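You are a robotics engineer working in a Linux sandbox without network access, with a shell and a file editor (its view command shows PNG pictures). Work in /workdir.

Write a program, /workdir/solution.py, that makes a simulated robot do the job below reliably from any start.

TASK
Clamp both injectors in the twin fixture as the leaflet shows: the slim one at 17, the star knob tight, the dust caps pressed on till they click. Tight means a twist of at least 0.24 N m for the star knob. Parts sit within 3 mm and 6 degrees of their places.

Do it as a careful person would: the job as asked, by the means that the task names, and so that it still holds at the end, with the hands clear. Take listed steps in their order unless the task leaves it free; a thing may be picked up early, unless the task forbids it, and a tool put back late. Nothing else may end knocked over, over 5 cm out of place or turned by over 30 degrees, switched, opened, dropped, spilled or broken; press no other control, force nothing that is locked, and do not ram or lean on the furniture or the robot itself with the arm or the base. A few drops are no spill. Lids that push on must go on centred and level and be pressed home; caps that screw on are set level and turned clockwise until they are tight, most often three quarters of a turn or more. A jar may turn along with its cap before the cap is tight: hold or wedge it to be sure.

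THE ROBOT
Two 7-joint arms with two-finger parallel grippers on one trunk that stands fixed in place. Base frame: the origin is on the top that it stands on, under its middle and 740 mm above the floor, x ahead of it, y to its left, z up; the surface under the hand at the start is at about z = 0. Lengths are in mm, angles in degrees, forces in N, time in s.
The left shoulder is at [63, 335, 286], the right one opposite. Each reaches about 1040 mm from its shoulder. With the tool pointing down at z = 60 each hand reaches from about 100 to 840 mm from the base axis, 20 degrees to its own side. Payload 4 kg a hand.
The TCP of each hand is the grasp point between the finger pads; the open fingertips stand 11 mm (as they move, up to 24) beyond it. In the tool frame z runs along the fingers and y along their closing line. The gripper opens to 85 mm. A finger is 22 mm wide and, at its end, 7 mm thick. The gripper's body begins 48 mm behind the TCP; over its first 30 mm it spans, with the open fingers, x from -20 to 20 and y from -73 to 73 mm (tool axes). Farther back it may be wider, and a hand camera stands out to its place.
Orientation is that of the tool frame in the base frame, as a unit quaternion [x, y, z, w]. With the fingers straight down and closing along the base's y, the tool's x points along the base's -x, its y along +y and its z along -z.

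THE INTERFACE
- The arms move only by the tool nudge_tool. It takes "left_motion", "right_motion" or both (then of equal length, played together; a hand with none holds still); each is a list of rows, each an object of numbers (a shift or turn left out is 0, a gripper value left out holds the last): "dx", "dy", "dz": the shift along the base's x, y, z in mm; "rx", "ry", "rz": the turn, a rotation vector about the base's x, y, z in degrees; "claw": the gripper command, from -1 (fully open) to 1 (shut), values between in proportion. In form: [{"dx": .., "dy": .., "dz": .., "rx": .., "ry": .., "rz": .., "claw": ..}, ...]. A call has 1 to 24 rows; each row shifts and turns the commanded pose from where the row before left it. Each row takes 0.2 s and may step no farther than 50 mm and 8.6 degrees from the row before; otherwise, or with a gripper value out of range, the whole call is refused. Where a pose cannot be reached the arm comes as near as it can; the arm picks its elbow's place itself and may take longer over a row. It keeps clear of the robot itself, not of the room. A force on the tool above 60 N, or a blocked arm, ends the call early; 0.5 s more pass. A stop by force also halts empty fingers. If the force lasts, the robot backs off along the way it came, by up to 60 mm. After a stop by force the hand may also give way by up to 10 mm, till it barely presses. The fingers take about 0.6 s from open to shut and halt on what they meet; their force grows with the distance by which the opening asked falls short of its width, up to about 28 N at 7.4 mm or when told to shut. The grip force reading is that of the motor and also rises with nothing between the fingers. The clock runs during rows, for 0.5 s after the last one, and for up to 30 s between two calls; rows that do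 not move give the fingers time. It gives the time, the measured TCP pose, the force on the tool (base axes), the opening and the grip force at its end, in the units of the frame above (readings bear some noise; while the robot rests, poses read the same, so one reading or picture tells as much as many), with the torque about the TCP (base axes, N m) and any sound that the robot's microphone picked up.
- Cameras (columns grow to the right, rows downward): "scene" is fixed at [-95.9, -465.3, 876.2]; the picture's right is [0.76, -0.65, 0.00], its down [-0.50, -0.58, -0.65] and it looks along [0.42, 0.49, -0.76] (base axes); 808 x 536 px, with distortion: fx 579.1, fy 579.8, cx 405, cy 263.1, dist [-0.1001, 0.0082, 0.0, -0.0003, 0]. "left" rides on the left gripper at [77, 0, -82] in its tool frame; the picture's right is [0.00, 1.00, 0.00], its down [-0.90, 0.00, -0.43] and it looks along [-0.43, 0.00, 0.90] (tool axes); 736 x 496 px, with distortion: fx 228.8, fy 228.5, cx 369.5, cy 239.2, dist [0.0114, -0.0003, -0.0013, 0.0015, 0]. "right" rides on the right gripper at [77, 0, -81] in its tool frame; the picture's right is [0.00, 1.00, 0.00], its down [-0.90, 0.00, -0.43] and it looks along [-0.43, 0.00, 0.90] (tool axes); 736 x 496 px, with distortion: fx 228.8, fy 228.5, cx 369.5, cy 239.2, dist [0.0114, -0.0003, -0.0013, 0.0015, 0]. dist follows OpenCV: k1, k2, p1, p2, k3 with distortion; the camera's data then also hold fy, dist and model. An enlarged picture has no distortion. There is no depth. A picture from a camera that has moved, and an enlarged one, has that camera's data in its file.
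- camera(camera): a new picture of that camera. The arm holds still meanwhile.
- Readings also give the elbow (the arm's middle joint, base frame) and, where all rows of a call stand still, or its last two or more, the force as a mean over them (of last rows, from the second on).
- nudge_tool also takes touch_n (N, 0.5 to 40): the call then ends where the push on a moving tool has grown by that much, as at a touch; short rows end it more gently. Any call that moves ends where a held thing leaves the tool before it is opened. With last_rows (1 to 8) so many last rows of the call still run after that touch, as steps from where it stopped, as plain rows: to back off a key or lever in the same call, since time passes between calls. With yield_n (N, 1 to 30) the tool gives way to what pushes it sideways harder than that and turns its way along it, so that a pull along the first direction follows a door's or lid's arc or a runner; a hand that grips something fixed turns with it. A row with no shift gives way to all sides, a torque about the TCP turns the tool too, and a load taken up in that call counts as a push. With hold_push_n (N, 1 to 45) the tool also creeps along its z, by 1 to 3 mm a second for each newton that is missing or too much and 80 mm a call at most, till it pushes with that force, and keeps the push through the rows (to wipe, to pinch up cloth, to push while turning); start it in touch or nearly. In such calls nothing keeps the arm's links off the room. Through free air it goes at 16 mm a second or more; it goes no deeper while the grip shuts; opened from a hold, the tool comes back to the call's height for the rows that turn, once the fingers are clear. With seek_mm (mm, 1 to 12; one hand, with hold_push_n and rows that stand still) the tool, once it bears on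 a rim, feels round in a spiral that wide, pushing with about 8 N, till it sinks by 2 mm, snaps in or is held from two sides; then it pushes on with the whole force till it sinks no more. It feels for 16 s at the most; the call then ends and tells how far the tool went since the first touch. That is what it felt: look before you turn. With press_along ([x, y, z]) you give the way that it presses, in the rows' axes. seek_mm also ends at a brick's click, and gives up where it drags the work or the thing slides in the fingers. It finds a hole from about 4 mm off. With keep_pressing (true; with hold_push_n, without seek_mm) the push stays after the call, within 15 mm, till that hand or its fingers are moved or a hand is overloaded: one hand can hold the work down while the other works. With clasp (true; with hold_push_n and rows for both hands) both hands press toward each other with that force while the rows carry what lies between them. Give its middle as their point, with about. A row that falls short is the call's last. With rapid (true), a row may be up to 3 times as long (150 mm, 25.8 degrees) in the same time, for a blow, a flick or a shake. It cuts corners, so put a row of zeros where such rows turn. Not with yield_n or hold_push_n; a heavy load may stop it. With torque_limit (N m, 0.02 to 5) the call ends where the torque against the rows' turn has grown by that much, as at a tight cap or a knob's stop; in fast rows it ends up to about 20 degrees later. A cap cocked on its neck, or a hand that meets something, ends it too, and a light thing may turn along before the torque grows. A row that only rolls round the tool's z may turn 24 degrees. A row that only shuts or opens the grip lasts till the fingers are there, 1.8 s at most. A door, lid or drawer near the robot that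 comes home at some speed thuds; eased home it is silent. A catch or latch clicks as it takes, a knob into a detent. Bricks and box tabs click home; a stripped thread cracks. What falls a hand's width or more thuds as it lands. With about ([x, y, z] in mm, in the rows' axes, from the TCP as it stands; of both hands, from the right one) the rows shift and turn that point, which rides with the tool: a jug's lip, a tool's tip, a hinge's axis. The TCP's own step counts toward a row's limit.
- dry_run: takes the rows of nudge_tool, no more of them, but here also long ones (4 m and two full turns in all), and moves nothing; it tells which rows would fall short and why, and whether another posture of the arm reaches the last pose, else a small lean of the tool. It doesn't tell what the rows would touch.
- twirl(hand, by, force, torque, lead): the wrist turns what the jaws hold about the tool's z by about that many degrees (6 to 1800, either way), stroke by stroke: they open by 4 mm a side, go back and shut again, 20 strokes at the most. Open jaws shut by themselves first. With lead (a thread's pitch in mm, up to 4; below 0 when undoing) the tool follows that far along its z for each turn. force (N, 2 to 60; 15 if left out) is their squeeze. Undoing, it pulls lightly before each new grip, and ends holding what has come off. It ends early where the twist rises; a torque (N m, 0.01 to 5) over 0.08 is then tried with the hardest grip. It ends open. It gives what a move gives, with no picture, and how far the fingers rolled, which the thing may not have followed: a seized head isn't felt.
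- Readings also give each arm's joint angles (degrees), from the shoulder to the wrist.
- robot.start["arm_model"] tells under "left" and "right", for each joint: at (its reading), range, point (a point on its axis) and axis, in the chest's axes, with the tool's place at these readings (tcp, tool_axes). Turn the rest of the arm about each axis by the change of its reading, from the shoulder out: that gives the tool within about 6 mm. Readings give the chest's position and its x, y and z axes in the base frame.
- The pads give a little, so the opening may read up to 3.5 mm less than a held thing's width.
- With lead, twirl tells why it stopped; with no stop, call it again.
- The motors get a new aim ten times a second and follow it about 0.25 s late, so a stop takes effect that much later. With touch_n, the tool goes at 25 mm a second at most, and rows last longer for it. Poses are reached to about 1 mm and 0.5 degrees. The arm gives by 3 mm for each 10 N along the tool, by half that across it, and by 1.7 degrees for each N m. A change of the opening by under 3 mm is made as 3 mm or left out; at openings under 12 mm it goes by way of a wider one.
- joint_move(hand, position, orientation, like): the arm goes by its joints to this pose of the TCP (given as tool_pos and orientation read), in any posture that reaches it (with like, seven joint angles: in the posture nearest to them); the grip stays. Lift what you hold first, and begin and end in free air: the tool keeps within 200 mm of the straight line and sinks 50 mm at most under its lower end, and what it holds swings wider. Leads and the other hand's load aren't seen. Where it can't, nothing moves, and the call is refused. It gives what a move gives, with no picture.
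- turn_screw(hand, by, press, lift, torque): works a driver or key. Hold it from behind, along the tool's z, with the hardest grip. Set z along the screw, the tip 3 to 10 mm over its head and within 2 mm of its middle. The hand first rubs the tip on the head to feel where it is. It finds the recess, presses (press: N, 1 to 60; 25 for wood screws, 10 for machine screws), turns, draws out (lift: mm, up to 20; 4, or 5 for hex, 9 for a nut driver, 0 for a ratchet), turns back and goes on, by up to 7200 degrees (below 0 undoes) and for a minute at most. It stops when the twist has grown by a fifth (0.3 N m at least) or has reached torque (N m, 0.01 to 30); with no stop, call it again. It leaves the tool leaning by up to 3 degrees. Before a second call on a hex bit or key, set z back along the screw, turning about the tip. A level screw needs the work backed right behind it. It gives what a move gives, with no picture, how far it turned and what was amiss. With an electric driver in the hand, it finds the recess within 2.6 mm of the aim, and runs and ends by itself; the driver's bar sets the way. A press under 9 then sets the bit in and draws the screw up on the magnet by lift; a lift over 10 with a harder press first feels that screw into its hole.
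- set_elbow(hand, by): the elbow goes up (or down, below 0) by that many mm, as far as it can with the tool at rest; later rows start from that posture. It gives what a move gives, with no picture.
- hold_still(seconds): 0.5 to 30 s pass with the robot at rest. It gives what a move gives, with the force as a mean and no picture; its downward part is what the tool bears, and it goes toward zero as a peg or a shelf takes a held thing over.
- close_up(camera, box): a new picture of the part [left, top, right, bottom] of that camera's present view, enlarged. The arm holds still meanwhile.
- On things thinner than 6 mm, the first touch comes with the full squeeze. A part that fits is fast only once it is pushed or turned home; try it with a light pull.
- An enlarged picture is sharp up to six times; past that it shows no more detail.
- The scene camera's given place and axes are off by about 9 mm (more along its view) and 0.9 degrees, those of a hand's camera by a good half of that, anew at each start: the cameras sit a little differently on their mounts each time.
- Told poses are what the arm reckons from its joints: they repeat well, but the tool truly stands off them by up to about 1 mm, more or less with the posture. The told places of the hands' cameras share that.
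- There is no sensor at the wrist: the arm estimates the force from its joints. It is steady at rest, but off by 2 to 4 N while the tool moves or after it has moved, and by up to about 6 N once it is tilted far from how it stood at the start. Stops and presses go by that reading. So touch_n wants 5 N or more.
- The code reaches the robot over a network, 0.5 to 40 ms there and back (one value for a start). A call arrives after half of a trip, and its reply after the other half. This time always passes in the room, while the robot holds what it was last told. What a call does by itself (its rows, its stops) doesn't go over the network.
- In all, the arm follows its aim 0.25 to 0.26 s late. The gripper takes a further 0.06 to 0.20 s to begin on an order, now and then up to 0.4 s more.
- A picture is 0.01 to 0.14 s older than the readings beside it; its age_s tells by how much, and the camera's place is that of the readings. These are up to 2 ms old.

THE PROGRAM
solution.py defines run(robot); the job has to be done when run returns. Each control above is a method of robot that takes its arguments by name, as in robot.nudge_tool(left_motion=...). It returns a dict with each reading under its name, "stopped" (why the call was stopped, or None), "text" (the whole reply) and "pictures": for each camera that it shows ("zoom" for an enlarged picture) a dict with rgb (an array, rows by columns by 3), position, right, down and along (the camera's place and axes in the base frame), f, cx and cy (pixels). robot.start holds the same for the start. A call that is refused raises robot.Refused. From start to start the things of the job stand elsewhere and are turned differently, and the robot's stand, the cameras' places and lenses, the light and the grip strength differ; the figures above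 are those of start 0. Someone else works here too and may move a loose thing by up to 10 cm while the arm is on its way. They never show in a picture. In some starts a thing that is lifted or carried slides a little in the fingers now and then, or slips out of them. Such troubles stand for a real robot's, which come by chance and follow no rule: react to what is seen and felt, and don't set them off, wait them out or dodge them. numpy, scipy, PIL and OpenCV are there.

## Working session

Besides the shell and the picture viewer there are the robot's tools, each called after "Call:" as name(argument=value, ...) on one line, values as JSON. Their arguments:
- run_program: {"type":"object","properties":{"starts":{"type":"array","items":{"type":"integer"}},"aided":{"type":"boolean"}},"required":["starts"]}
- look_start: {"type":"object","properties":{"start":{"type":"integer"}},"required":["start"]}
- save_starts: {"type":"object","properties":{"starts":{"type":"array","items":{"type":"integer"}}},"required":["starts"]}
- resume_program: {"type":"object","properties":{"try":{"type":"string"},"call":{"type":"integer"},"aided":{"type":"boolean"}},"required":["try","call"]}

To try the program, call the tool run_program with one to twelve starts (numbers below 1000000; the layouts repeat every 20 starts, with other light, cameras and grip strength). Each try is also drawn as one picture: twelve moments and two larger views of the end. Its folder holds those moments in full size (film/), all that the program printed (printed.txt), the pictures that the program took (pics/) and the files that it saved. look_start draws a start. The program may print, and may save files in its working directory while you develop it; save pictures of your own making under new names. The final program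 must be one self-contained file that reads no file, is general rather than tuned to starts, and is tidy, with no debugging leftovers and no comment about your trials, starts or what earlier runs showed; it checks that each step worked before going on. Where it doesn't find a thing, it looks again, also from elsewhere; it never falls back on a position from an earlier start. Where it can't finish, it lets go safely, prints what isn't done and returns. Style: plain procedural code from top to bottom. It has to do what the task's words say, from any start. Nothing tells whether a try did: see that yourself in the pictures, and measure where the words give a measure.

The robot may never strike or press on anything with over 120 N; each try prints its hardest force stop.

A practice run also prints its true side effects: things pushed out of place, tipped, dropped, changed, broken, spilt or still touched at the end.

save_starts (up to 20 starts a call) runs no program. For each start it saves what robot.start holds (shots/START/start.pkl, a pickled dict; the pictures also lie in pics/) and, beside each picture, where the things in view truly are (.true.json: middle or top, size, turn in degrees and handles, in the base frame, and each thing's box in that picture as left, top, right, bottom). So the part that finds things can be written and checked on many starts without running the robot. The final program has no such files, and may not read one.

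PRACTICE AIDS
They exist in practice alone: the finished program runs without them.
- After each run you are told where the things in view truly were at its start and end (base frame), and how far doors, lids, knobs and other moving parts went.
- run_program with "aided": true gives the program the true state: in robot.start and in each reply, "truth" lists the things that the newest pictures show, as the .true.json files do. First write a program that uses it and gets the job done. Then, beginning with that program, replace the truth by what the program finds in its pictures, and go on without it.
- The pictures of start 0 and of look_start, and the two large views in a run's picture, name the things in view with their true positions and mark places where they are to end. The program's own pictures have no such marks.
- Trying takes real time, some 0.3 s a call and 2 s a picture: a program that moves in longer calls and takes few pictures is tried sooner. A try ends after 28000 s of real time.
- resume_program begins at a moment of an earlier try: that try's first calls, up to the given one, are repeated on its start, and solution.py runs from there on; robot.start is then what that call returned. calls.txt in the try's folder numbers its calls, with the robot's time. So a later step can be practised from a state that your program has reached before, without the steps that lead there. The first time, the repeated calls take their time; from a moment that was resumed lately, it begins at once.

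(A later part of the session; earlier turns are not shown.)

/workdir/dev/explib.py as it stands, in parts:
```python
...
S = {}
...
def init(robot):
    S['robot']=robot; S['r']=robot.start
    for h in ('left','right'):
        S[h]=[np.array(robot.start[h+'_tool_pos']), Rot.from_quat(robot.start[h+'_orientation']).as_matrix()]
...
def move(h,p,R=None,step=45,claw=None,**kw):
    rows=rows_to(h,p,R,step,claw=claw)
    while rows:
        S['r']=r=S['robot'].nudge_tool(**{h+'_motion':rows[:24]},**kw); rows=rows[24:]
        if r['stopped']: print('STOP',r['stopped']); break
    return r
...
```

View /workdir/pics/m1.png

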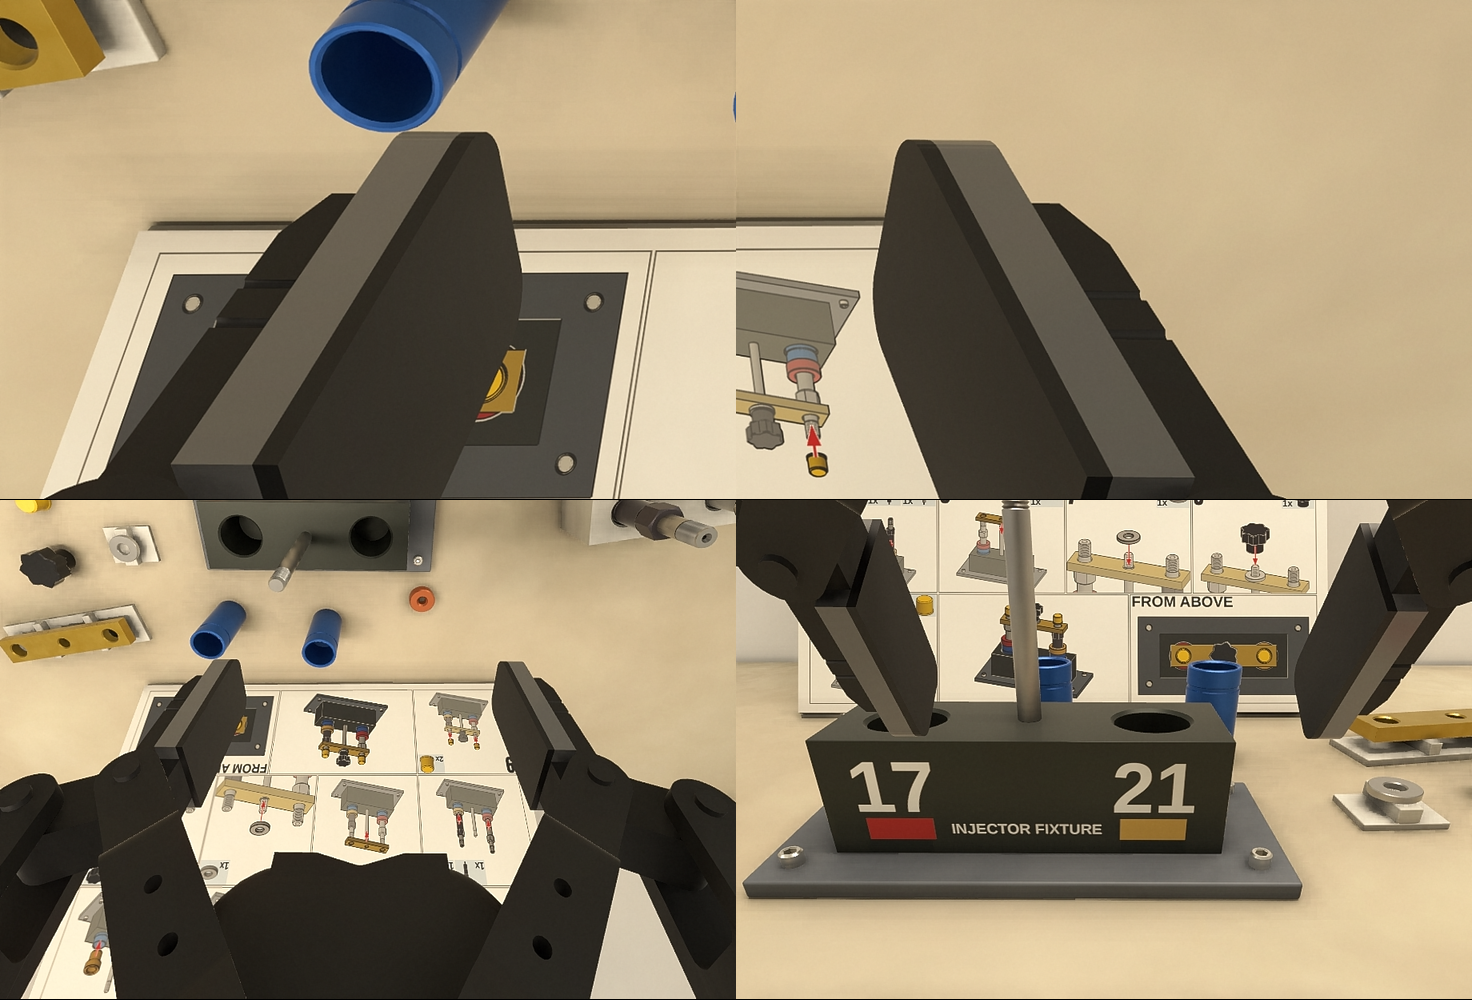

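```bash
cd /workdir; cat > dev/ba.py <<'EOF'
import pickle, numpy as np, cv2, sys, re
from scipy.spatial.transform import Rotation as Rot
from scipy.optimize import least_squares
def load(f):
    p=pickle.load(open(f,'rb'))['pictures']['zoom']
    A=np.array([p['right'],p['down'],p['along']]).T
    u,_,vt=np.linalg.svd(A); A=u@vt
    img=np.log(cv2.GaussianBlur(p['rgb'].astype(np.float32),(0,0),0.8)+25)
    return dict(pos=np.array(p['position']),A=A,f=p['f'],c=np.array([p['cx'],p['cy']]),rgb=p['rgb'],img=cv2.GaussianBlur(p['rgb'].astype(np.float32),(0,0),0.8))
def cam(v,X):
    return v['pos']+v['A']@X[:3], v['A']@Rot.from_rotvec(X[3:6],degrees=True).as_matrix()
def proj(v,c,A,P,fs=0):
    d=(P-c)@A
    return d[:,:2]/d[:,2:]*v['f']*(1+fs)+v['c']
def search(v,uv,n,R):
    s=np.arange(-R-1,R+1.01,0.5); t=np.stack([-n[:,1],n[:,0]],1)
    prof=0
    for k in (-2,-1,0,1,2):
        q=uv[:,None]+n[:,None]*s[None,:,None]+t[:,None]*k
        prof=prof+cv2.remap(v['img'],q[...,0].astype(np.float32),q[...,1].astype(np.float32),cv2.INTER_LINEAR,borderMode=cv2.BORDER_REPLICATE)/5
    g=np.linalg.norm(prof[:,2:]-prof[:,:-2],axis=2)
    s=s[1:-1]
    i=np.argmax((g*np.exp(-.5*(s/R)**2))[:,1:-1],1)+1; r=np.arange(len(i))
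    a,b,c=g[r,i-1],g[r,i],g[r,i+1]
    off=s[i]+np.clip(0.25*(a-c)/np.minimum(a-2*b+c,-1e-6),-.5,.5)
    H,W=v['img'].shape[:2]
    ok=(b>=a)&(b>=c)&(b>3)&(uv[:,0]>R)&(uv[:,0]<W-R)&(uv[:,1]>R)&(uv[:,1]<H-R)
    return uv+n*off[:,None],ok
names=['fx','fy','yaw','z0','bl','bw','bh','pl','pw','ph','hs','hr','sr','sh','fs','ch']
x0=dict(fx=337,fy=42,yaw=89.5,z0=0,bl=82,bw=28,bh=58,pl=109,pw=50,ph=8,hs=52,hr=17.6,sr=5,sh=147,fs=0,ch=0.8)
def model(d,c,lab=None):
    a=np.radians(d['yaw']); M=np.array([[np.cos(a),-np.sin(a),0],[np.sin(a),np.cos(a),0],[0,0,1]]); o=np.array([d['fx'],d['fy'],d['z0']])
    cl=M.T@(c-o); P=[];T=[];L=[]
    for ax in (0,1):
        for sg in (-1,1):
            for nm,h1,h2,z in (('blk',(d['bl'],d['bw'])[ax],(d['bw'],d['bl'])[ax],d['bh']),('pl',(d['pl'],d['pw'])[ax],(d['pw'],d['pl'])[ax],d['ph'])):
                n=40 if ax else 16
                p=np.zeros((n,3)); p[:,1-ax]=np.linspace(-1,1,n)*(h2-4); t=np.zeros((n,3)); t[:,1-ax]=1
                if nm=='pl':
                    if sg*cl[ax]>h1: z=d['ch']; nm='plb'
                    else: z=z-d['ch']
                p[:,ax]=sg*h1; p[:,2]=z
                P.append(p);T.append(t);L+=[nm]*n
    th=np.linspace(0,2*np.pi,48,endpoint=False)
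    for sg in (-1,1):
        P.append(np.stack([sg*d['hs']+d['hr']*np.cos(th),d['hr']*np.sin(th),0*th+d['bh']],1));T.append(np.stack([-np.sin(th),np.cos(th),0*th],1));L+=['hole']*48
    b=np.arctan2(cl[1],cl[0]); dd=np.arccos(min(1,d['sr']/np.hypot(*cl[:2])))
    for sg in (-1,1):
        z=np.linspace(75,128,16); P.append(np.stack([0*z+d['sr']*np.cos(b+sg*dd),0*z+d['sr']*np.sin(b+sg*dd),z],1)); T.append(np.tile([0,0,1.],(16,1)));L+=['stud']*16
    th=b+np.pi+np.linspace(-1.1,1.1,12)
    P.append(np.stack([4.2*np.cos(th),4.2*np.sin(th),0*th+d['sh']],1));T.append(np.stack([-np.sin(th),np.cos(th),0*th],1));L+=['top']*12
    P=np.concatenate(P);T=np.concatenate(T)
    # hidden by the block
    with np.errstate(all='ignore'):
        r=cl-P; lo=(np.array([-d['bl']-1.5,-d['bw']-1.5,0])-P)/r; hi=(np.array([d['bl']+1.5,d['bw']+1.5,d['bh']])-P)/r
    t0=np.minimum(lo,hi).max(1); t1=np.maximum(lo,hi).min(1)
    vis=~((t1>np.maximum(t0,0.01))&(P[:,2]<20))
    return P@M.T+o,T@M.T,vis,np.array(L)
if __name__=='__main__':
    V=[load(f'runs/005_start0/cal{k:02d}.pkl') for k in range(15)]
    nv=len(V)
    x=np.r_[[x0[n] for n in names],np.zeros(6),np.zeros(6*nv)].astype(float); xi=x.copy()
    sig=np.r_[[50,50,10,3,2,2,3,2,2,.01,2,2,1,5,.01,.01],[5]*3,[1]*3,np.tile([.3]*3+[.05]*3,nv)]
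    def camk(x,k):
        c,A=cam(V[k],x[16:22]); e=x[22+6*k:28+6*k]
        return c+e[:3],Rot.from_rotvec(e[3:],degrees=True).as_matrix()@A
    for R in (25,18,12,8,5,3,2,2):
        obs=[]
        d=dict(zip(names,x))
        for k,v in enumerate(V):
            c,A=camk(x,k); P,T,vis,L=model(d,c); uv=proj(v,c,A,P,d['fs']); t=proj(v,c,A,P+.1*T,d['fs'])-uv; t/=np.linalg.norm(t,axis=1)[:,None]
            n=np.stack([t[:,1],-t[:,0]],1); q,ok=search(v,uv,n,R); obs.append((q,n,ok&vis,c,L))
        def res(x):
            d=dict(zip(names,x)); o=[]
            for k,(v,(q,n,ok,c0,L)) in enumerate(zip(V,obs)):
                c,A=camk(x,k); P=model(d,c0)[0]; o.append(((proj(v,c,A,P,d['fs'])-q)*n).sum(1)[ok])
            return np.concatenate(o)
        free=np.ones(len(x),bool)
        if R>12: free[4:16]=False
        for it in range(3):
            r=res(x); J=np.zeros((len(r),len(x)))
            for j in np.where(free)[0]:
                y=x.copy(); y[j]+=1e-4; J[:,j]=(res(y)-r)/1e-4
            w=1/(1+(r/max(R/4,.5))**2)/max(R/4,.5)**2/8
            H=J.T@(J*w[:,None])+np.diag(1/sig**2); x=x-np.linalg.solve(H,J.T@(w*r)+(x-xi)/sig**2)
        print(R,len(r),np.median(abs(r)).round(2),dict(zip(names,x.round(3).tolist())),x[16:22].round(2))
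    print(np.sqrt(np.diag(np.linalg.inv(H)))[:22].round(3))
    print(x[22:].reshape(-1,6).round(2))
    L=np.concatenate([o[4][o[2]] for o in obs])
    for l in set(L): print(l,np.median(r[L==l]).round(2),np.median(abs(r[L==l])).round(2))
    ims=[]
    for k in (0,6,10,14):
        v=V[k]; im=cv2.resize(v['rgb'],None,fx=1,fy=1); im=(255*(im/255)**.6).astype(np.uint8); c,A=camk(x,k); P,T,vis,L=model(dict(zip(names,x)),c)
        for u in proj(v,c,A,P,x[14])[vis]: cv2.circle(im,(int(u[0]*16),int(u[1]*16)),12,(255,0,255),-1,cv2.LINE_AA,4)
        ims.append(im[:480,:,::-1])
    cv2.imwrite('pics/m1.png',np.vstack([np.hstack(ims[:2]),np.hstack(ims[2:])]))
    lines=[l for l in open('runs/005_start0/printed.txt') if ' F [' in l]
    for l,v in zip(lines,V):
        a,b=[np.array(eval(m)) for m in re.findall(r'\[.*?\]',l)[:2]]; R=Rot.from_quat(b).as_matrix()
        print((R.T@(v['pos']-a)).round(2),(R.T@v['A'][:,2]).round(4))
EOF
time python3 dev/ba.py
```

```text
25 4815 1.14 {'fx': 335.016, 'fy': 43.792, 'yaw': 89.938, 'z0': -0.729, 'bl': 82.0, 'bw': 28.0, 'bh': 58.0, 'pl': 109.0, 'pw': 50.0, 'ph': 8.0, 'hs': 52.0, 'hr': 17.6, 'sr': 5.0, 'sh': 147.0, 'fs': 0.0, 'ch': 0.8} [ 1.8  -1.1  -4.97 -0.09  0.02 -0.28]
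18 4866 0.66 {'fx': 334.844, 'fy': 43.967, 'yaw': 89.973, 'z0': -0.902, 'bl': 82.0, 'bw': 28.0, 'bh': 58.0, 'pl': 109.0, 'pw': 50.0, 'ph': 8.0, 'hs': 52.0, 'hr': 17.6, 'sr': 5.0, 'sh': 147.0, 'fs': 0.0, 'ch': 0.8} [ 1.96 -1.29 -5.46 -0.13  0.03 -0.31]
12 4826 0.48 {'fx': 334.792, 'fy': 44.141, 'yaw': 89.957, 'z0': -1.127, 'bl': 82.145, 'bw': 28.048, 'bh': 57.913, 'pl': 110.133, 'pw': 50.006, 'ph': 8.0, 'hs': 52.021, 'hr': 17.256, 'sr': 4.908, 'sh': 150.274, 'fs': -0.002, 'ch': 0.8} [ 2.69 -0.93 -5.55 -0.07 -0.11 -0.34]
8 4781 0.38 {'fx': 334.821, 'fy': 44.174, 'yaw': 89.956, 'z0': -1.191, 'bl': 82.08, 'bw': 27.98, 'bh': 58.017, 'pl': 110.184, 'pw': 50.027, 'ph': 8.0, 'hs': 52.014, 'hr': 17.376, 'sr': 4.95, 'sh': 150.296, 'fs': -0.003, 'ch': 0.8} [ 2.75 -0.96 -5.42 -0.07 -0.12 -0.34]
5 4592 0.27 {'fx': 334.835, 'fy': 44.198, 'yaw': 89.963, 'z0': -1.269, 'bl': 81.998, 'bw': 27.939, 'bh': 58.194, 'pl': 110.209, 'pw': 50.043, 'ph': 8.0, 'hs': 52.083, 'hr': 17.645, 'sr': 4.986, 'sh': 150.227, 'fs': -0.003, 'ch': 0.8} [ 2.76 -1.   -5.35 -0.07 -0.13 -0.33]
3 4425 0.16 {'fx': 334.817, 'fy': 44.236, 'yaw': 89.972, 'z0': -1.441, 'bl': 81.937, 'bw': 27.912, 'bh': 58.362, 'pl': 110.249, 'pw': 50.055, 'ph': 8.0, 'hs': 52.105, 'hr': 17.771, 'sr': 5.014, 'sh': 150.219, 'fs': -0.003, 'ch': 0.799} [ 2.78 -1.08 -5.27 -0.08 -0.13 -0.34]
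2 4297 0.12 {'fx': 334.803, 'fy': 44.256, 'yaw': 89.976, 'z0': -1.474, 'bl': 81.915, 'bw': 27.9, 'bh': 58.379, 'pl': 110.254, 'pw': 50.058, 'ph': 8.0, 'hs': 52.101, 'hr': 17.778, 'sr': 5.023, 'sh': 150.241, 'fs': -0.003, 'ch': 0.799} [ 2.81 -1.07 -5.29 -0.07 -0.13 -0.34]
2 4330 0.12 {'fx': 334.795, 'fy': 44.256, 'yaw': 89.979, 'z0': -1.491, 'bl': 81.91, 'bw': 27.894, 'bh': 58.385, 'pl': 110.255, 'pw': 50.059, 'ph': 8.0, 'hs': 52.102, 'hr': 17.779, 'sr': 5.019, 'sh': 150.245, 'fs': -0.003, 'ch': 0.8} [ 2.8  -1.07 -5.29 -0.07 -0.13 -0.35]
[0.166 0.173 0.065 0.416 0.121 0.045 0.136 0.172 0.079 0.01  0.078 0.03
 0.028 0.281 0.002 0.01  0.192 0.27  0.528 0.033 0.036 0.057]
[[-0.01  0.04  0.1   0.01 -0.    0.  ]
 [ 0.06  0.03  0.08 -0.    0.   -0.  ]
 [ 0.15 -0.07  0.03  0.01 -0.   -0.01]
 [-0.08 -0.11  0.15 -0.02 -0.   -0.  ]
 [ 0.01 -0.08 -0.01 -0.02  0.02 -0.  ]
 [-0.17  0.03 -0.09  0.01  0.02  0.  ]
 [ 0.07  0.1  -0.07  0.   -0.01  0.  ]
 [-0.05  0.04  0.05  0.02  0.02 -0.  ]
 [-0.04 -0.12 -0.01 -0.01 -0.01  0.01]
 [ 0.01  0.03  0.01 -0.01  0.01 -0.  ]
 [ 0.04  0.03  0.12 -0.02 -0.01  0.  ]
 [-0.03 -0.01 -0.2  -0.02  0.   -0.  ]
 [-0.07 -0.07  0.1   0.01  0.   -0.  ]
 [-0.03  0.21 -0.15  0.03  0.01  0.01]
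 [ 0.15 -0.07 -0.1  -0.01  0.01 -0.01]]
stud 0.05 0.18
plb 0.05 0.14
pl 0.02 0.07
hole -0.0 0.08
top -0.04 0.18
blk -0.1 0.22
[ 77.    -0.78 -81.2 ] [-4.299e-01 -8.000e-04  9.029e-01]
[ 77.56  -0.53 -80.84] [-4.314e-01  7.000e-04  9.021e-01]
[ 77.79   0.19 -80.91] [-4.287e-01  2.000e-04  9.035e-01]
[ 76.61  -0.67 -80.83] [-0.4309  0.0012  0.9024]
[ 7.634e+01  7.000e-02 -8.093e+01] [-0.4299 -0.0014  0.9029]
[ 76.89  -0.91 -80.94] [-4.316e-01  6.000e-04  9.021e-01]
[ 77.16  -0.83 -80.94] [-0.4309  0.0013  0.9024]
[ 76.81  -0.72 -81.07] [-4.292e-01  1.000e-04  9.032e-01]
[ 77.2   -0.82 -80.9 ] [-0.4308  0.002   0.9024]
[ 76.8   -0.82 -80.9 ] [-0.4296  0.0012  0.903 ]
[ 77.52  -0.5  -81.2 ] [-4.299e-01 -4.000e-04  9.029e-01]
[ 76.78  -0.71 -81.11] [-4.300e-01  8.000e-04  9.028e-01]
[ 76.99  -0.85 -81.36] [-4.294e-01  2.000e-04  9.031e-01]
[ 77.1   -0.75 -81.13] [-4.306e-01  4.000e-04  9.025e-01]
[ 77.44  -0.69 -81.24] [-0.4299  0.0016  0.9029]
real	0m13.539s
user	0m15.860s
sys	0m0.203s
```

View /workdir/pics/m1.png

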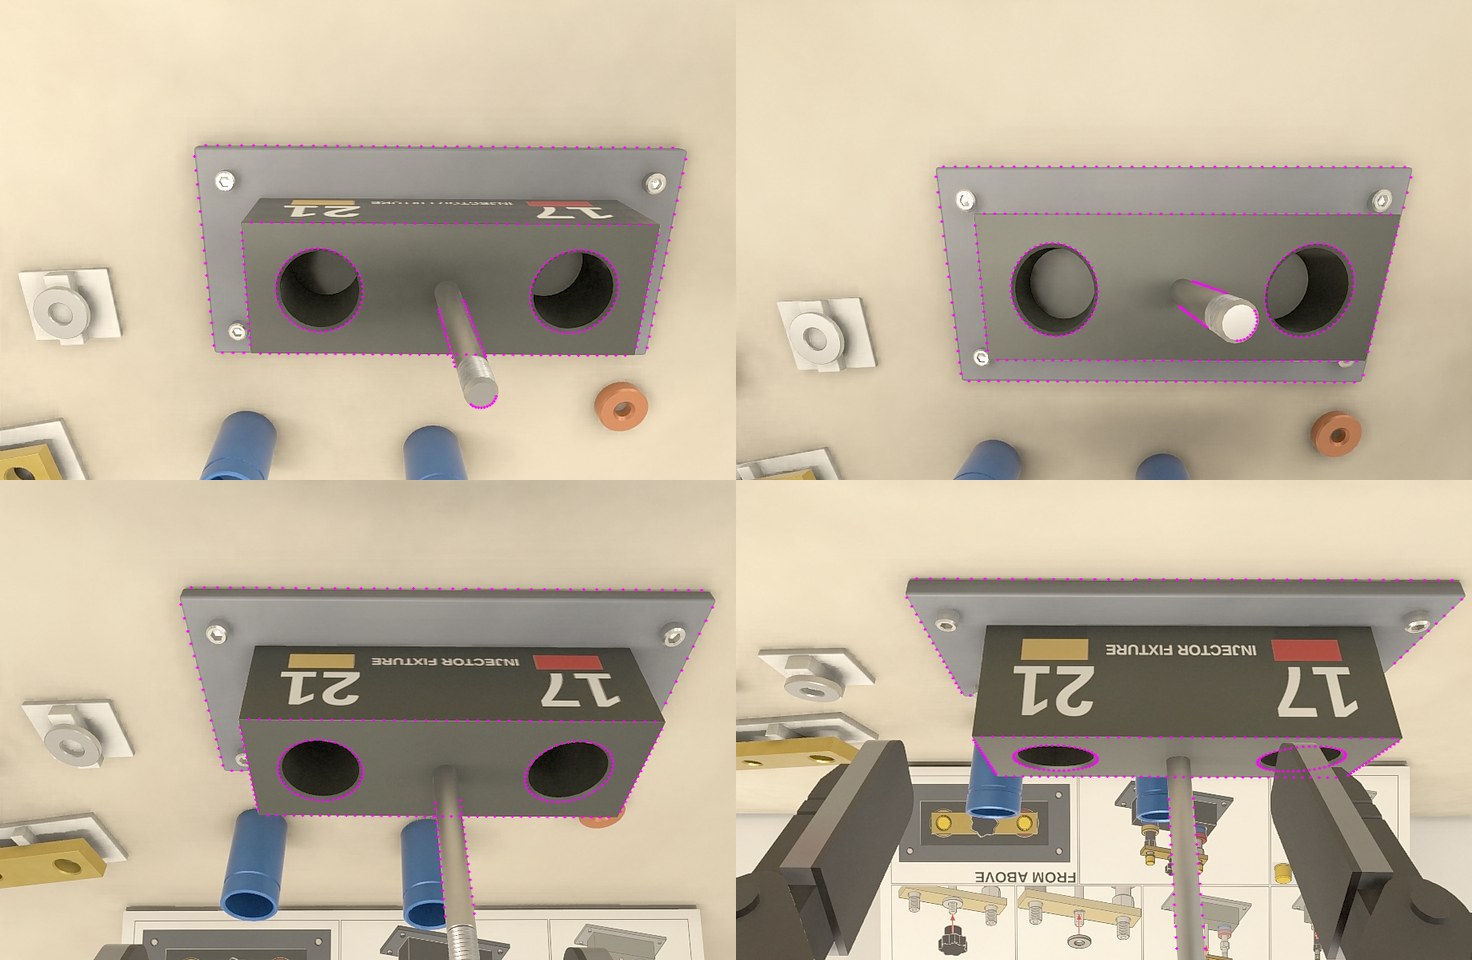

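```bash
cd /workdir; cat dev/explib.py > solution.py; cat >> solution.py <<'EOF'
def run(robot):
    init(robot)
    h='left'
    move('right',[400,-420,340])
    cmd=np.array(robot.start['left_tool_pos'])
    def nud(rows,tag,**kw):
        nonlocal cmd
        S['r']=r=robot.nudge_tool(left_motion=rows,**kw)
        for w in rows: cmd=cmd+[w.get('dx',0),w.get('dy',0),w.get('dz',0)]
        print(tag,r['clock'],'err',np.round(np.array(r['left_tool_pos'])-cmd,1),r['left_tool_pos'],r['left_orientation'],r['left_contact_force'],r['left_width'],r['left_grasp_force'],r['stopped'])
        return r
    nud([{'dx':-25,'dy':15,'dz':-35}]*6,'long')
    nud([{}],'still'); nud([{}]*3,'still')
    for i in range(4): nud([{'dx':.3}],'x.3')
    for i in range(4): nud([{'dx':-.3}],'x-.3')
    for i in range(4): nud([{'dy':.3}],'y.3')
    for i in range(2): nud([{'dy':-1}],'y-1')
    nud([{'dz':-10}]*6,'down'); nud([{}]*3,'still')
    nud([{'dz':-3}]*10,'down'); nud([{}]*3,'still')
    nud([{'dy':-40}]*2+[{'dy':-5},{'dy':-1},{}],'y'); nud([{}]*3,'still')
    nud([{'dy':40}]*2+[{'dy':5},{'dy':1},{}],'y'); nud([{}]*3,'still')
    for c in (-.5,0,.2,.4,.6,.8,1,.6,1): nud([{'claw':c}],f'claw{c}')
    nud([{'dz':-20}]*4,'down')
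    r=nud([{'dz':-2}]*20,'touch',touch_n=6); print(r['text'])
    nud([{}]*3,'still')
    nud([{'dz':-1}]*1,'dn')
    nud([{'dz':-1}]*1,'dn')
    nud([{'dz':1}]*2,'up')
    nud([{'dz':1}]*2,'up')
    nud([{'dz':10}]*2,'up')
    print(robot.close_up(camera='left',box=[0,0,736,496])['text'])
    print(robot.close_up(camera='left',box=[300,200,400.5,300])['pictures']['zoom']['rgb'].shape)
    print(robot.close_up(camera='left',box=[300,100,350,300])['pictures']['zoom']['rgb'].shape)
    r=robot.nudge_tool(left_motion=[{'dz':-4}]*4+[{}]*3,hold_push_n=8); print(r['text'])
    r=robot.nudge_tool(left_motion=[{'dz':10}]*4); print(r['text'][:200])
EOF
```

```text
(no output)
```

Call:
run_program(starts=[0], aided=true)

```text
start 0: the program ran to its end; ended at 49 s after 48 calls; force stops 0; side effects: none; picture: runs/006_start0/film.png
truly, at the start (base frame, mm): spray chamber middle [438.0, -52.0, 30.0], turned -85.0 degrees; nozzle seat ring middle [200.0, 387.0, 5.0], turned 33.0 degrees; narrow clamping sleeve middle [171.0, -96.0, 16.0], turned 132.0 degrees; slim injector middle [301.0, 367.0, 64.0], turned -80.0 degrees; spray chamber middle [446.0, 49.0, 30.0], turned -136.0 degrees; nozzle seat ring middle [416.0, 148.0, 5.0], turned 167.0 degrees; wide clamping sleeve middle [235.0, -213.0, 16.0], turned -107.0 degrees; thick injector middle [313.0, 300.0, 64.0], turned -80.0 degrees; clamp bridge middle [462.0, -222.0, 18.0], turned -79.0 degrees; clamp washer middle [361.0, -135.0, 14.0], turned -87.0 degrees; inlet dust cap middle [293.0, -279.0, 8.0], turned -136.0 degrees; inlet dust cap middle [319.0, -210.0, 8.0], turned -126.0 degrees; star knob middle [378.0, -209.0, 15.0], turned 141.0 degrees; clamp rest middle [462.0,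 -222.0, 7.0], turned -79.0 degrees; washer perch middle [361.0, -135.0, 6.0], turned -87.0 degrees; injector fixture leaflet middle [624.0, 45.0, 133.0], turned -89.0 degrees
truly, at the end (base frame, mm): spray chamber middle [438.0, -52.0, 30.0], turned -85.0 degrees; nozzle seat ring middle [200.0, 387.0, 5.0], turned 33.0 degrees; narrow clamping sleeve middle [171.0, -96.0, 16.0], turned 132.0 degrees; slim injector middle [301.0, 367.0, 64.0], turned -80.0 degrees; spray chamber middle [446.0, 49.0, 30.0], turned -136.0 degrees; nozzle seat ring middle [416.0, 148.0, 5.0], turned 167.0 degrees; wide clamping sleeve middle [235.0, -213.0, 16.0], turned -107.0 degrees; thick injector middle [313.0, 300.0, 64.0], turned -80.0 degrees; clamp bridge middle [462.0, -222.0, 18.0], turned -79.0 degrees; clamp washer middle [361.0, -135.0, 14.0], turned -87.0 degrees; inlet dust cap middle [293.0, -279.0, 8.0], turned -136.0 degrees; inlet dust cap middle [319.0, -210.0, 8.0], turned -126.0 degrees; star knob middle [378.0, -209.0, 15.0], turned 141.0 degrees; injector rack middle [307.0, 332.0, 26.0], turned -80.0 degrees; drive pin middle [425.0, -547.0, 26.0], turned -90.0 degrees; drive pin middle [425.0, -589.0, 26.0], turned -90.0 degrees
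th: 0.0
left_grasp_force: 21.9
left_joint angles: [-12.9, 47.8, -86.3, 145.0, 64.6, 54.6, 57.7]
left_elbow: [357.2, 409.9, 572.9]
left hand out of reach, approached as far as the arm can: row 8 (row 8: joint 4 at its end (1 is at the shoulder); short by 4.0 mm and 0.0 degrees)
right_tool_pos: [400.5, -419.0, 340.0]
right_orientation: [0.0, 1.0, 0.001, 0.001]
right_contact_force: [-0.5, 0.1, 0.1]
right_moment: [0.16, -0.03, 0.06]
right_width: 85.2
right_grasp_force: 0.0
right_joint angles: [-73.8, 29.9, -92.0, 92.8, 29.8, 88.5, 160.6]
right_elbow: [106.0, -529.1, 653.9]
left joints allow a turn about the tool's z of: [130.0, -270.0]
chest position: [0.1, -0.1, 285.9]
chest axes: [[1.0, 0.0, 0.0], [0.0, 1.0, 0.0], [0.0, 0.0, 1.0]]
still 41.3 err [ 2.2 -1.7 83.6] [213.2, 192.7, 87.0] [0.001, 1.0, 0.001, -0.002] [0.1, 0.8, 1.7] 0.0 23.0 None
dn 42.0 err [ 1.7 -1.6 83.5] [212.7, 192.8, 85.9] [0.001, 1.0, 0.001, -0.002] [0.5, 0.6, 1.5] 0.0 23.1 None
dn 42.8 err [ 1.9 -1.6 83.2] [212.9, 192.8, 84.6] [0.001, 1.0, 0.001, -0.002] [0.0, 0.0, 1.8] 0.0 22.7 None
up 43.7 err [ 1.9 -1.5 83.4] [212.9, 192.9, 86.8] [0.001, 1.0, 0.001, -0.002] [0.9, 0.8, 1.6] 0.0 22.5 None
up 44.6 err [ 2.1 -1.5 83.4] [213.1, 192.9, 88.8] [0.001, 1.0, 0.001, -0.002] [0.6, 0.7, 0.2] 0.0 22.7 None
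up 45.5 err [ 1.4 -1.2 83.6] [212.4, 193.2, 109.0] [0.001, 1.0, 0.0, -0.002] [1.2, 0.1, 0.7] 0.0 22.6 None
1.02 times; it has an f, cx and cy of its own
(499, 736, 3)
(499, 736, 3)
clock: 47.5
left_tool_pos: [212.6, 192.8, 91.0]
left_orientation: [0.001, 1.0, 0.001, -0.002]
left_contact_force: [0.9, 2.4, 3.4]
left_mean force: [0.97, 1.65, 2.38]
left_moment: [-0.07, 0.27, -0.01]
left_width: 0.0
left_grasp_force: 22.5
left_joint angles: [-13.6, 47.1, -87.2, 144.7, 63.1, 54.7, 58.9]
left_elbow: [352.9, 412.1, 577.0]
right_tool_pos: [400.5, -419.0, 340.0]
right_orientation: [0.0, 1.0, 0.001, 0.001]
right_contact_force: [-0.6, 0.1, 0.1]
right_mean force: [-0.6, 0.17, 0.09]
right_moment: [0.15, -0.04, 0.05]
right_width: 85.2
right_grasp_force: 0.1
right_joint angles: [-73.8, 29.9, -92.1, 92.8, 29.8, 88.5, 160.6]
right_elbow: [106.0, -529.1, 654.0]
left joints allow a turn about the tool's z of: [150.0, -290.0]
chest position: [0.1, -0.1, 285.9]
chest axes: [[1.0, 0.0, 0.0], [0.0, 1.0, 0.0], [0.0, 0.0, 1.0]]
clock: 48.8
left_tool_pos: [212.7, 193.2, 131.0]
left_orientation: [0.001, 1.0, 0.0, -0.002]
left_contact_force: [1.4, -0.3, -0.1]
left_moment: [0.16, 0.29, 0.03]
left_width: 0.0
left_grasp_force: 22.
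```

```bash
cd /workdir; cat runs/006_start0/printed.txt | grep -v "^right\|^chest"
```

```text
long 4.0 err [-0.1  0.4 -0.7] [210.9, 195.6, 212.7] [0.0, 1.0, 0.0, 0.001] [0.6, 0.4, 0.9] 85.2 0.1 None
still 4.7 err [-0.2  0.3 -0.2] [210.8, 195.5, 213.2] [0.0, 1.0, 0.0, 0.001] [0.9, -0.8, 0.3] 85.2 0.0 None
still 5.8 err [-0.2  0.3 -0.2] [210.8, 195.5, 213.2] [0.0, 1.0, 0.0, 0.0] [0.8, -0.7, 0.3] 85.2 0.0 None
x.3 6.5 err [-0.4  0.3 -0.2] [210.9, 195.5, 213.2] [0.0, 1.0, 0.0, 0.001] [0.9, -0.7, 0.3] 85.2 0.0 None
x.3 7.2 err [ 0.1 -0.4 -0.1] [211.7, 194.8, 213.3] [0.0, 1.0, 0.0, 0.0] [0.8, -0.7, 0.4] 85.2 0.1 None
x.3 8.0 err [-0.2 -0.4 -0.1] [211.7, 194.8, 213.3] [0.0, 1.0, 0.0, 0.0] [0.7, -0.7, 0.4] 85.2 0.1 None
x.3 8.7 err [ 0.1  0.4 -0.1] [212.3, 195.6, 213.3] [0.0, 1.0, 0.0, 0.0] [-0.5, -0.4, 0.4] 85.2 0.1 None
x-.3 9.4 err [ 0.3  0.4 -0.1] [212.2, 195.6, 213.3] [0.0, 1.0, 0.0, 0.0] [-0.5, -0.4, 0.4] 85.2 0.0 None
x-.3 10.1 err [-0.  -0.5 -0.1] [211.6, 194.7, 213.3] [0.0, 1.0, 0.0, 0.001] [0.3, 0.0, 0.8] 85.2 0.0 None
x-.3 10.8 err [ 0.3 -0.5 -0.1] [211.6, 194.7, 213.3] [0.0, 1.0, 0.0, 0.0] [0.3, 0.1, 0.8] 85.2 0.0 None
x-.3 11.5 err [ 0.1 -0.1 -0.2] [211.1, 195.1, 213.2] [0.0, 1.0, 0.0, 0.0] [0.0, 0.2, -0.3] 85.2 0.0 None
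y.3 12.2 err [-0.2 -0.1 -0.2] [210.8, 195.4, 213.2] [0.0, 1.0, 0.0, 0.001] [0.5, 0.2, 0.3] 85.2 0.0 None
y.3 12.9 err [-0.2 -0.3 -0.3] [210.8, 195.5, 213.1] [0.0, 1.0, 0.0, 0.0] [0.5, 0.2, 0.3] 85.2 0.1 None
y.3 13.6 err [-0.2 -0.6 -0.2] [210.8, 195.5, 213.2] [0.0, 1.0, 0.0, 0.0] [0.5, 0.1, 0.3] 85.2 0.1 None
y.3 14.4 err [ 0.5 -0.2 -0.1] [211.5, 196.2, 213.3] [0.0, 1.0, 0.0, 0.0] [0.1, 0.2, 1.2] 85.2 0.0 None
y-1 15.1 err [-0.3 -0.1 -0.2] [210.7, 195.3, 213.2] [0.0, 1.0, 0.0, 0.001] [-0.6, 0.1, 2.7] 85.2 0.1 None
y-1 15.8 err [-0.2 -0.6 -0.2] [210.8, 193.8, 213.2] [0.0, 1.0, 0.0, 0.001] [1.5, 0.1, 0.9] 85.2 0.1 None
down 17.5 err [ 0.  -0.  -0.1] [211.0, 194.4, 153.3] [0.0, 1.0, 0.0, 0.0] [0.6, -0.6, 0.8] 85.2 0.1 None
still 18.6 err [ 0.  -0.  -0.1] [211.0, 194.4, 153.3] [0.0, 1.0, 0.0, 0.0] [0.6, -0.6, 0.9] 85.2 0.1 None
down 21.1 err [-0.1 -0.   0.4] [210.9, 194.4, 123.8] [0.001, 1.0, 0.0, 0.0] [0.5, 0.7, 1.2] 85.2 0.0 None
still 22.2 err [-0.1 -0.1  0.3] [210.9, 194.3, 123.7] [0.0, 1.0, 0.0, 0.0] [0.6, 0.7, 1.2] 85.2 0.1 None
y 23.7 err [-0.4 -0.1 -0.3] [210.6, 108.3, 123.1] [0.0, 1.0, 0.0, 0.0] [1.2, 1.3, 1.7] 85.2 0.1 None
still 24.8 err [-0.4 -0.1 -0.3] [210.6, 108.3, 123.1] [0.0, 1.0, 0.0, 0.0] [1.3, 1.3, 1.6] 85.2 0.0 None
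y 26.4 err [ 0.  -0.2  0. ] [211.0, 194.2, 123.4] [0.0, 1.0, 0.0, 0.0] [1.0, -1.4, 0.4] 85.2 0.0 None
still 27.5 err [ 0.  -0.3 -0.1] [211.0, 194.1, 123.3] [0.0, 1.0, 0.0, 0.0] [1.1, -1.3, 0.5] 85.2 0.1 None
claw-0.5 28.4 err [ 0.  -0.3 -0.1] [211.0, 194.1, 123.3] [0.0, 1.0, 0.0, 0.0] [1.1, -1.3, 0.4] 64.3 0.1 None
claw0 29.3 err [ 0.  -0.3 -0.1] [211.0, 194.1, 123.3] [0.0, 1.0, 0.0, 0.0] [1.0, -1.3, 0.4] 42.5 0.1 None
claw0.2 30.2 err [ 0.  -0.3 -0.2] [211.0, 194.1, 123.2] [0.0, 1.0, 0.0, 0.0] [1.0, -1.3, 0.4] 34.3 0.0 None
claw0.4 31.3 err [ 0.  -0.3 -0.2] [211.0, 194.1, 123.2] [0.0, 1.0, 0.0, 0.0] [1.1, -1.3, 0.3] 25.2 0.0 None
claw0.6 32.4 err [ 0.  -0.3 -0.2] [211.0, 194.1, 123.2] [0.0, 1.0, 0.0, 0.0] [1.0, -1.4, 0.4] 17.3 0.1 None
claw0.8 33.3 err [ 0.  -0.3 -0.3] [211.0, 194.1, 123.1] [0.0, 1.0, 0.0, 0.0] [1.1, -1.3, 0.3] 8.9 0.1 None
claw1 34.2 err [ 0.  -0.3 -0.3] [211.0, 194.1, 123.1] [0.0, 1.0, 0.0, 0.0] [1.0, -1.4, 0.3] 0.0 22.7 None
claw0.6 35.4 err [ 0.  -0.3 -0.3] [211.0, 194.1, 123.1] [0.0, 1.0, 0.0, 0.0] [1.0, -1.3, 0.4] 16.8 0.1 None
claw1 36.5 err [ 0.  -0.3 -0.4] [211.0, 194.1, 123.0] [0.0, 1.0, 0.0, 0.0] [1.0, -1.3, 0.4] 0.0 22.7 None
down 37.9 err [ 0.  -0.2 56.5] [211.0, 194.2, 99.9] [0.0, 1.0, 0.0, 0.0] [-0.2, 0.9, 2.3] 0.0 22.5 None
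touch 40.2 err [ 2.1 -1.8 83.5] [213.1, 192.6, 86.9] [0.001, 1.0, 0.001, -0.002] [0.1, 0.9, 1.7] 0.0 21.9 None
clock: 40.2
left_tool_pos: [213.1, 192.6, 86.9]
left_orientation: [0.001, 1.0, 0.001, -0.002]
left_contact_force: [0.1, 0.9, 1.7]
left_moment: [0.12, 0.13, 0.0]
left_width: 0.0
left_grasp_force: 21.9
left_joint angles: [-12.9, 47.8, -86.3, 145.0, 64.6, 54.6, 57.7]
left_elbow: [357.2, 409.9, 572.9]
left hand out of reach, approached as far as the arm can: row 8 (row 8: joint 4 at its end (1 is at the shoulder); short by 4.0 mm and 0.0 degrees)
left joints allow a turn about the tool's z of: [130.0, -270.0]
still 41.3 err [ 2.2 -1.7 83.6] [213.2, 192.7, 87.0] [0.001, 1.0, 0.001, -0.002] [0.1, 0.8, 1.7] 0.0 23.0 None
dn 42.0 err [ 1.7 -1.6 83.5] [212.7, 192.8, 85.9] [0.001, 1.0, 0.001, -0.002] [0.5, 0.6, 1.5] 0.0 23.1 None
dn 42.8 err [ 1.9 -1.6 83.2] [212.9, 192.8, 84.6] [0.001, 1.0, 0.001, -0.002] [0.0, 0.0, 1.8] 0.0 22.7 None
up 43.7 err [ 1.9 -1.5 83.4] [212.9, 192.9, 86.8] [0.001, 1.0, 0.001, -0.002] [0.9, 0.8, 1.6] 0.0 22.5 None
up 44.6 err [ 2.1 -1.5 83.4] [213.1, 192.9, 88.8] [0.001, 1.0, 0.001, -0.002] [0.6, 0.7, 0.2] 0.0 22.7 None
up 45.5 err [ 1.4 -1.2 83.6] [212.4, 193.2, 109.0] [0.001, 1.0, 0.0, -0.002] [1.2, 0.1, 0.7] 0.0 22.6 None
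1.02 times; it has an f, cx and cy of its own
(499, 736, 3)
(499, 736, 3)
clock: 47.5
left_tool_pos: [212.6, 192.8, 91.0]
left_orientation: [0.001, 1.0, 0.001, -0.002]
left_contact_force: [0.9, 2.4, 3.4]
left_mean force: [0.97, 1.65, 2.38]
left_moment: [-0.07, 0.27, -0.01]
left_width: 0.0
left_grasp_force: 22.5
left_joint angles: [-13.6, 47.1, -87.2, 144.7, 63.1, 54.7, 58.9]
left_elbow: [352.9, 412.1, 577.0]
left joints allow a turn about the tool's z of: [150.0, -290.0]
clock: 48.8
left_tool_pos: [212.7, 193.2, 131.0]
left_orientation: [0.001, 1.0, 0.0, -0.002]
left_contact_force: [1.4, -0.3, -0.1]
left_moment: [0.16, 0.29, 0.03]
left_width: 0.0
left_grasp_force: 22.
```

```bash
cd /workdir; cat > dev/mlib.py <<'EOF'
import numpy as np, cv2, pickle, math, time
from PIL import Image
from scipy.spatial.transform import Rotation as Rot
S = {}
DOWN = np.diag([-1.,1.,-1.])
BASE={'left':np.array([60.,330.]),'right':np.array([60.,-330.])}
def ori(yaw, pitch=0., roll=0.):
    return Rot.from_euler('ZYX',[yaw,pitch,roll],degrees=True).as_matrix()@DOWN
def init(robot):
    S['robot']=robot; S['r']=robot.start; S['t0']=time.time()
    for h in ('left','right'): S[h]=list(pose(h))
def pose(h):
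    r=S['r']; return np.array(r[h+'_tool_pos']), Rot.from_quat(r[h+'_orientation']).as_matrix()
def polar(h,p,R):
    w=p-309.5*R[:,2]; d=w[:2]-BASE[h]; az=np.degrees(np.arctan2(d[1],d[0]))
    y,pi,ro=Rot.from_matrix(R@DOWN).as_euler('ZYX',degrees=True)
    return np.array([np.hypot(*d),az,p[2],(y-az)%360,pi,ro])
def unpolar(h,c):
    R=ori(c[1]+c[3],c[4],c[5]); a=np.radians(c[1])
    xy=BASE[h]+c[0]*np.array([np.cos(a),np.sin(a)])+309.5*R[:2,2]
    return np.r_[xy,c[2]],R
def to_rows(p0,R0,poses):
    rows=[]
    for p,R in poses:
        rows.append(dict(zip(('dx','dy','dz','rx','ry','rz'),map(float,np.r_[p-p0,Rot.from_matrix(R@R0.T).as_rotvec(degrees=True)])))); p0,R0=p,R
    return rows
def send(h,rows,**kw):
    while rows:
        part,rows=rows[:24],rows[24:]
        S['r']=r=S['robot'].nudge_tool(**{h+'_motion':part},**kw)
        for w in part:
            S[h][0]=S[h][0]+[w.get(k,0) for k in('dx','dy','dz')]; S[h][1]=Rot.from_rotvec([w.get(k,0) for k in('rx','ry','rz')],degrees=True).as_matrix()@S[h][1]
        if r['stopped'] or np.linalg.norm(S[h][0]-pose(h)[0])>2.5 or 'hold_push_n' in kw:
            S[h]=list(pose(h))
        ex=extra(r)
        if ex: print('   !',ex)
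        if r['stopped']: break
    return r
STD=('clock','tool_pos','orientation','contact_force','moment','width','grasp_force','joint angles','elbow','chest','joints allow','mean force')
def extra(r):
    return [l for l in r['text'].split('\n') if not any(s in l.split(':')[0] for s in STD)]
def swing(h,p,R):
    a,b=polar(h,*S[h]),polar(h,np.array(p,float),R)
    for n in range(1,200):
        rows=to_rows(*S[h],[unpolar(h,a+(b-a)*k/n) for k in range(1,n+1)])
        if all(math.hypot(w['dx'],w['dy'],w['dz'])<45 and math.hypot(w['rx'],w['ry'],w['rz'])<8.4 for w in rows): break
    return send(h,rows+[{}])
def line(h,p,R=None,step=30,still=1,**kw):
    p0,R0=S[h]; R=R0 if R is None else R; d=np.array(p,float)-p0; rv=Rot.from_matrix(R@R0.T).as_rotvec(degrees=True)
    n=max(1,int(np.ceil(np.linalg.norm(d)/step)),int(np.ceil(np.linalg.norm(rv)/8)))
    row=dict(zip(('dx','dy','dz','rx','ry','rz'),map(float,np.r_[d,rv]/n)))
    return send(h,[dict(row) for _ in range(n)]+[{}]*still,**kw)
def dz(h,d,**kw): return line(h,S[h][0]+[0,0,d],**kw)
def jaw(h,w): return send(h,[{'claw':float(np.clip(1-w/42.5,-1,1))}])
def natural(h,p,R):
    r,az,z,rel,pi,ro=polar(h,np.array(p,float),R); w=np.array(p)-309.5*R[:,2]; dzz=w[2]-286; d=np.hypot(r,dzz)
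    q4=np.degrees(np.arccos(np.clip((d*d-421**2-314**2)/(2*421*314),-1,1))); q2=90-np.degrees(np.arctan2(dzz,r))-np.degrees(np.arccos(np.clip((d*d+421**2-314**2)/(2*421*d),-1,1)))
    s=1 if h=='left' else -1
    return [float(v) for v in (-s*az,q2,0,q4,0,180-q2-q4,s*(180-rel))]
def jmove(h,p,R):
    S['r']=r=S['robot'].joint_move(hand=h,position=[float(v) for v in p],orientation=Rot.from_matrix(R).as_quat().tolist(),like=natural(h,p,R))
    S[h]=[np.array(p,float),R]; print('jm',np.round(natural(h,p,R)),r[h+'_joint angles'],extra(r))
def show(h,tag=''):
    r=S['r']; print(tag,r['clock'],r[h+'_tool_pos'],'err',np.round(pose(h)[0]-S[h][0],1),'F',r[h+'_contact_force'],'M',r[h+'_moment'],'w',r[h+'_width'],r[h+'_grasp_force'],'q',np.round(r[h+'_joint angles']).astype(int).tolist())
def campose(h):
    p,R=pose(h)
    return p+R@[77,0,-82], R@np.array([[0,1,0],[-.902,0,-.431],[-.431,0,.902]]).T
def zoom(h,P,half,name=None):
    c,A=campose(h); d=A.T@(np.array(P,float)-c)
    k=S['robot'].start['pictures'][h]
    u=k['cx']+k['f']*d[0]/d[2]; v=k['cy']+k['f']*d[1]/d[2]
    hw=max(half*k['f']/d[2],41); hh=hw; hw=hw*736/496
    box=[int(max(0,u-hw)),int(max(0,v-hh)),int(min(736,u+hw)),int(min(496,v+hh))]
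    q=S['robot'].close_up(camera=h,box=box); q['r']={k:v for k,v in S['r'].items() if k!='pictures'}; q['hand']=h
    if name:
        pickle.dump(q,open(name+'.pkl','wb'))
        Image.fromarray(q['pictures']['zoom']['rgb'][::-1,::-1]).save(name+'.png')
    return q
def tip(w): return 11+13*(np.sqrt(57.1**2-(w/2-4.9)**2)-43)/13.9
EOF
cat dev/mlib.py > solution.py; cat >> solution.py <<'EOF'
F=np.array([334.8,45.05]); H17=F+[0,52]; H21=F-[0,52]
def fetch(h,xy,yaw,ztip,w,name,pitch=0):
    R=ori(yaw,pitch); T=np.r_[xy,ztip]-R[:,2]*tip(w)
    swing(h,[T[0],T[1],230],R); jaw(h,w+22)
    line(h,T+[0,0,60]); zoom(h,[*xy,ztip],32,name+'_hover')
    line(h,T,step=15); show(h,name+' at')
    jaw(h,0); show(h,' shut'); zoom(h,[*xy,ztip],32,name+'_shut')
    dz(h,20,step=10); line(h,[T[0],T[1],230]); show(h,' up')
def place(h,xy,yaw,ztip0,ztip1,w,name,pitch=0,n=8):
    R=ori(yaw,pitch); T=np.r_[xy,ztip0]-R[:,2]*tip(w)
    swing(h,[T[0],T[1],max(230,T[2]+20)],R); line(h,T+[0,0,10]); zoom(h,[*xy,ztip0-5],45,name+'_over')
    line(h,T,step=5); show(h,name+' over')
    dz(h,ztip1-ztip0,step=3,touch_n=n); show(h,' in'); print('   tip z',pose(h)[0][2]-tip(w)*R[2,2]*-1)
    jaw(h,w+10); show(h,' open'); line(h,[T[0],T[1],S[h][0][2]+50]); zoom(h,[*xy,ztip1],35,name+'_done'); line(h,[T[0],T[1],230])
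def run(robot):
    init(robot)
    jmove('right',[250,-520,330],ori(0)); jmove('left',[361,105,300],ori(0))
    h='left'
    fetch(h,[446,49],0,48,32,'a_ch1'); place(h,H17,270,112,55,32,'a_ch1')
    fetch(h,[438,-52],0,48,32,'b_ch2'); place(h,H21,90,112,55,32,'b_ch2')
    fetch(h,[416,148],270,4,25,'c_r1'); place(h,H17,270,92,66,25,'c_r1')
    print(time.time()-S['t0'])
EOF
```

```text
(no output)
```

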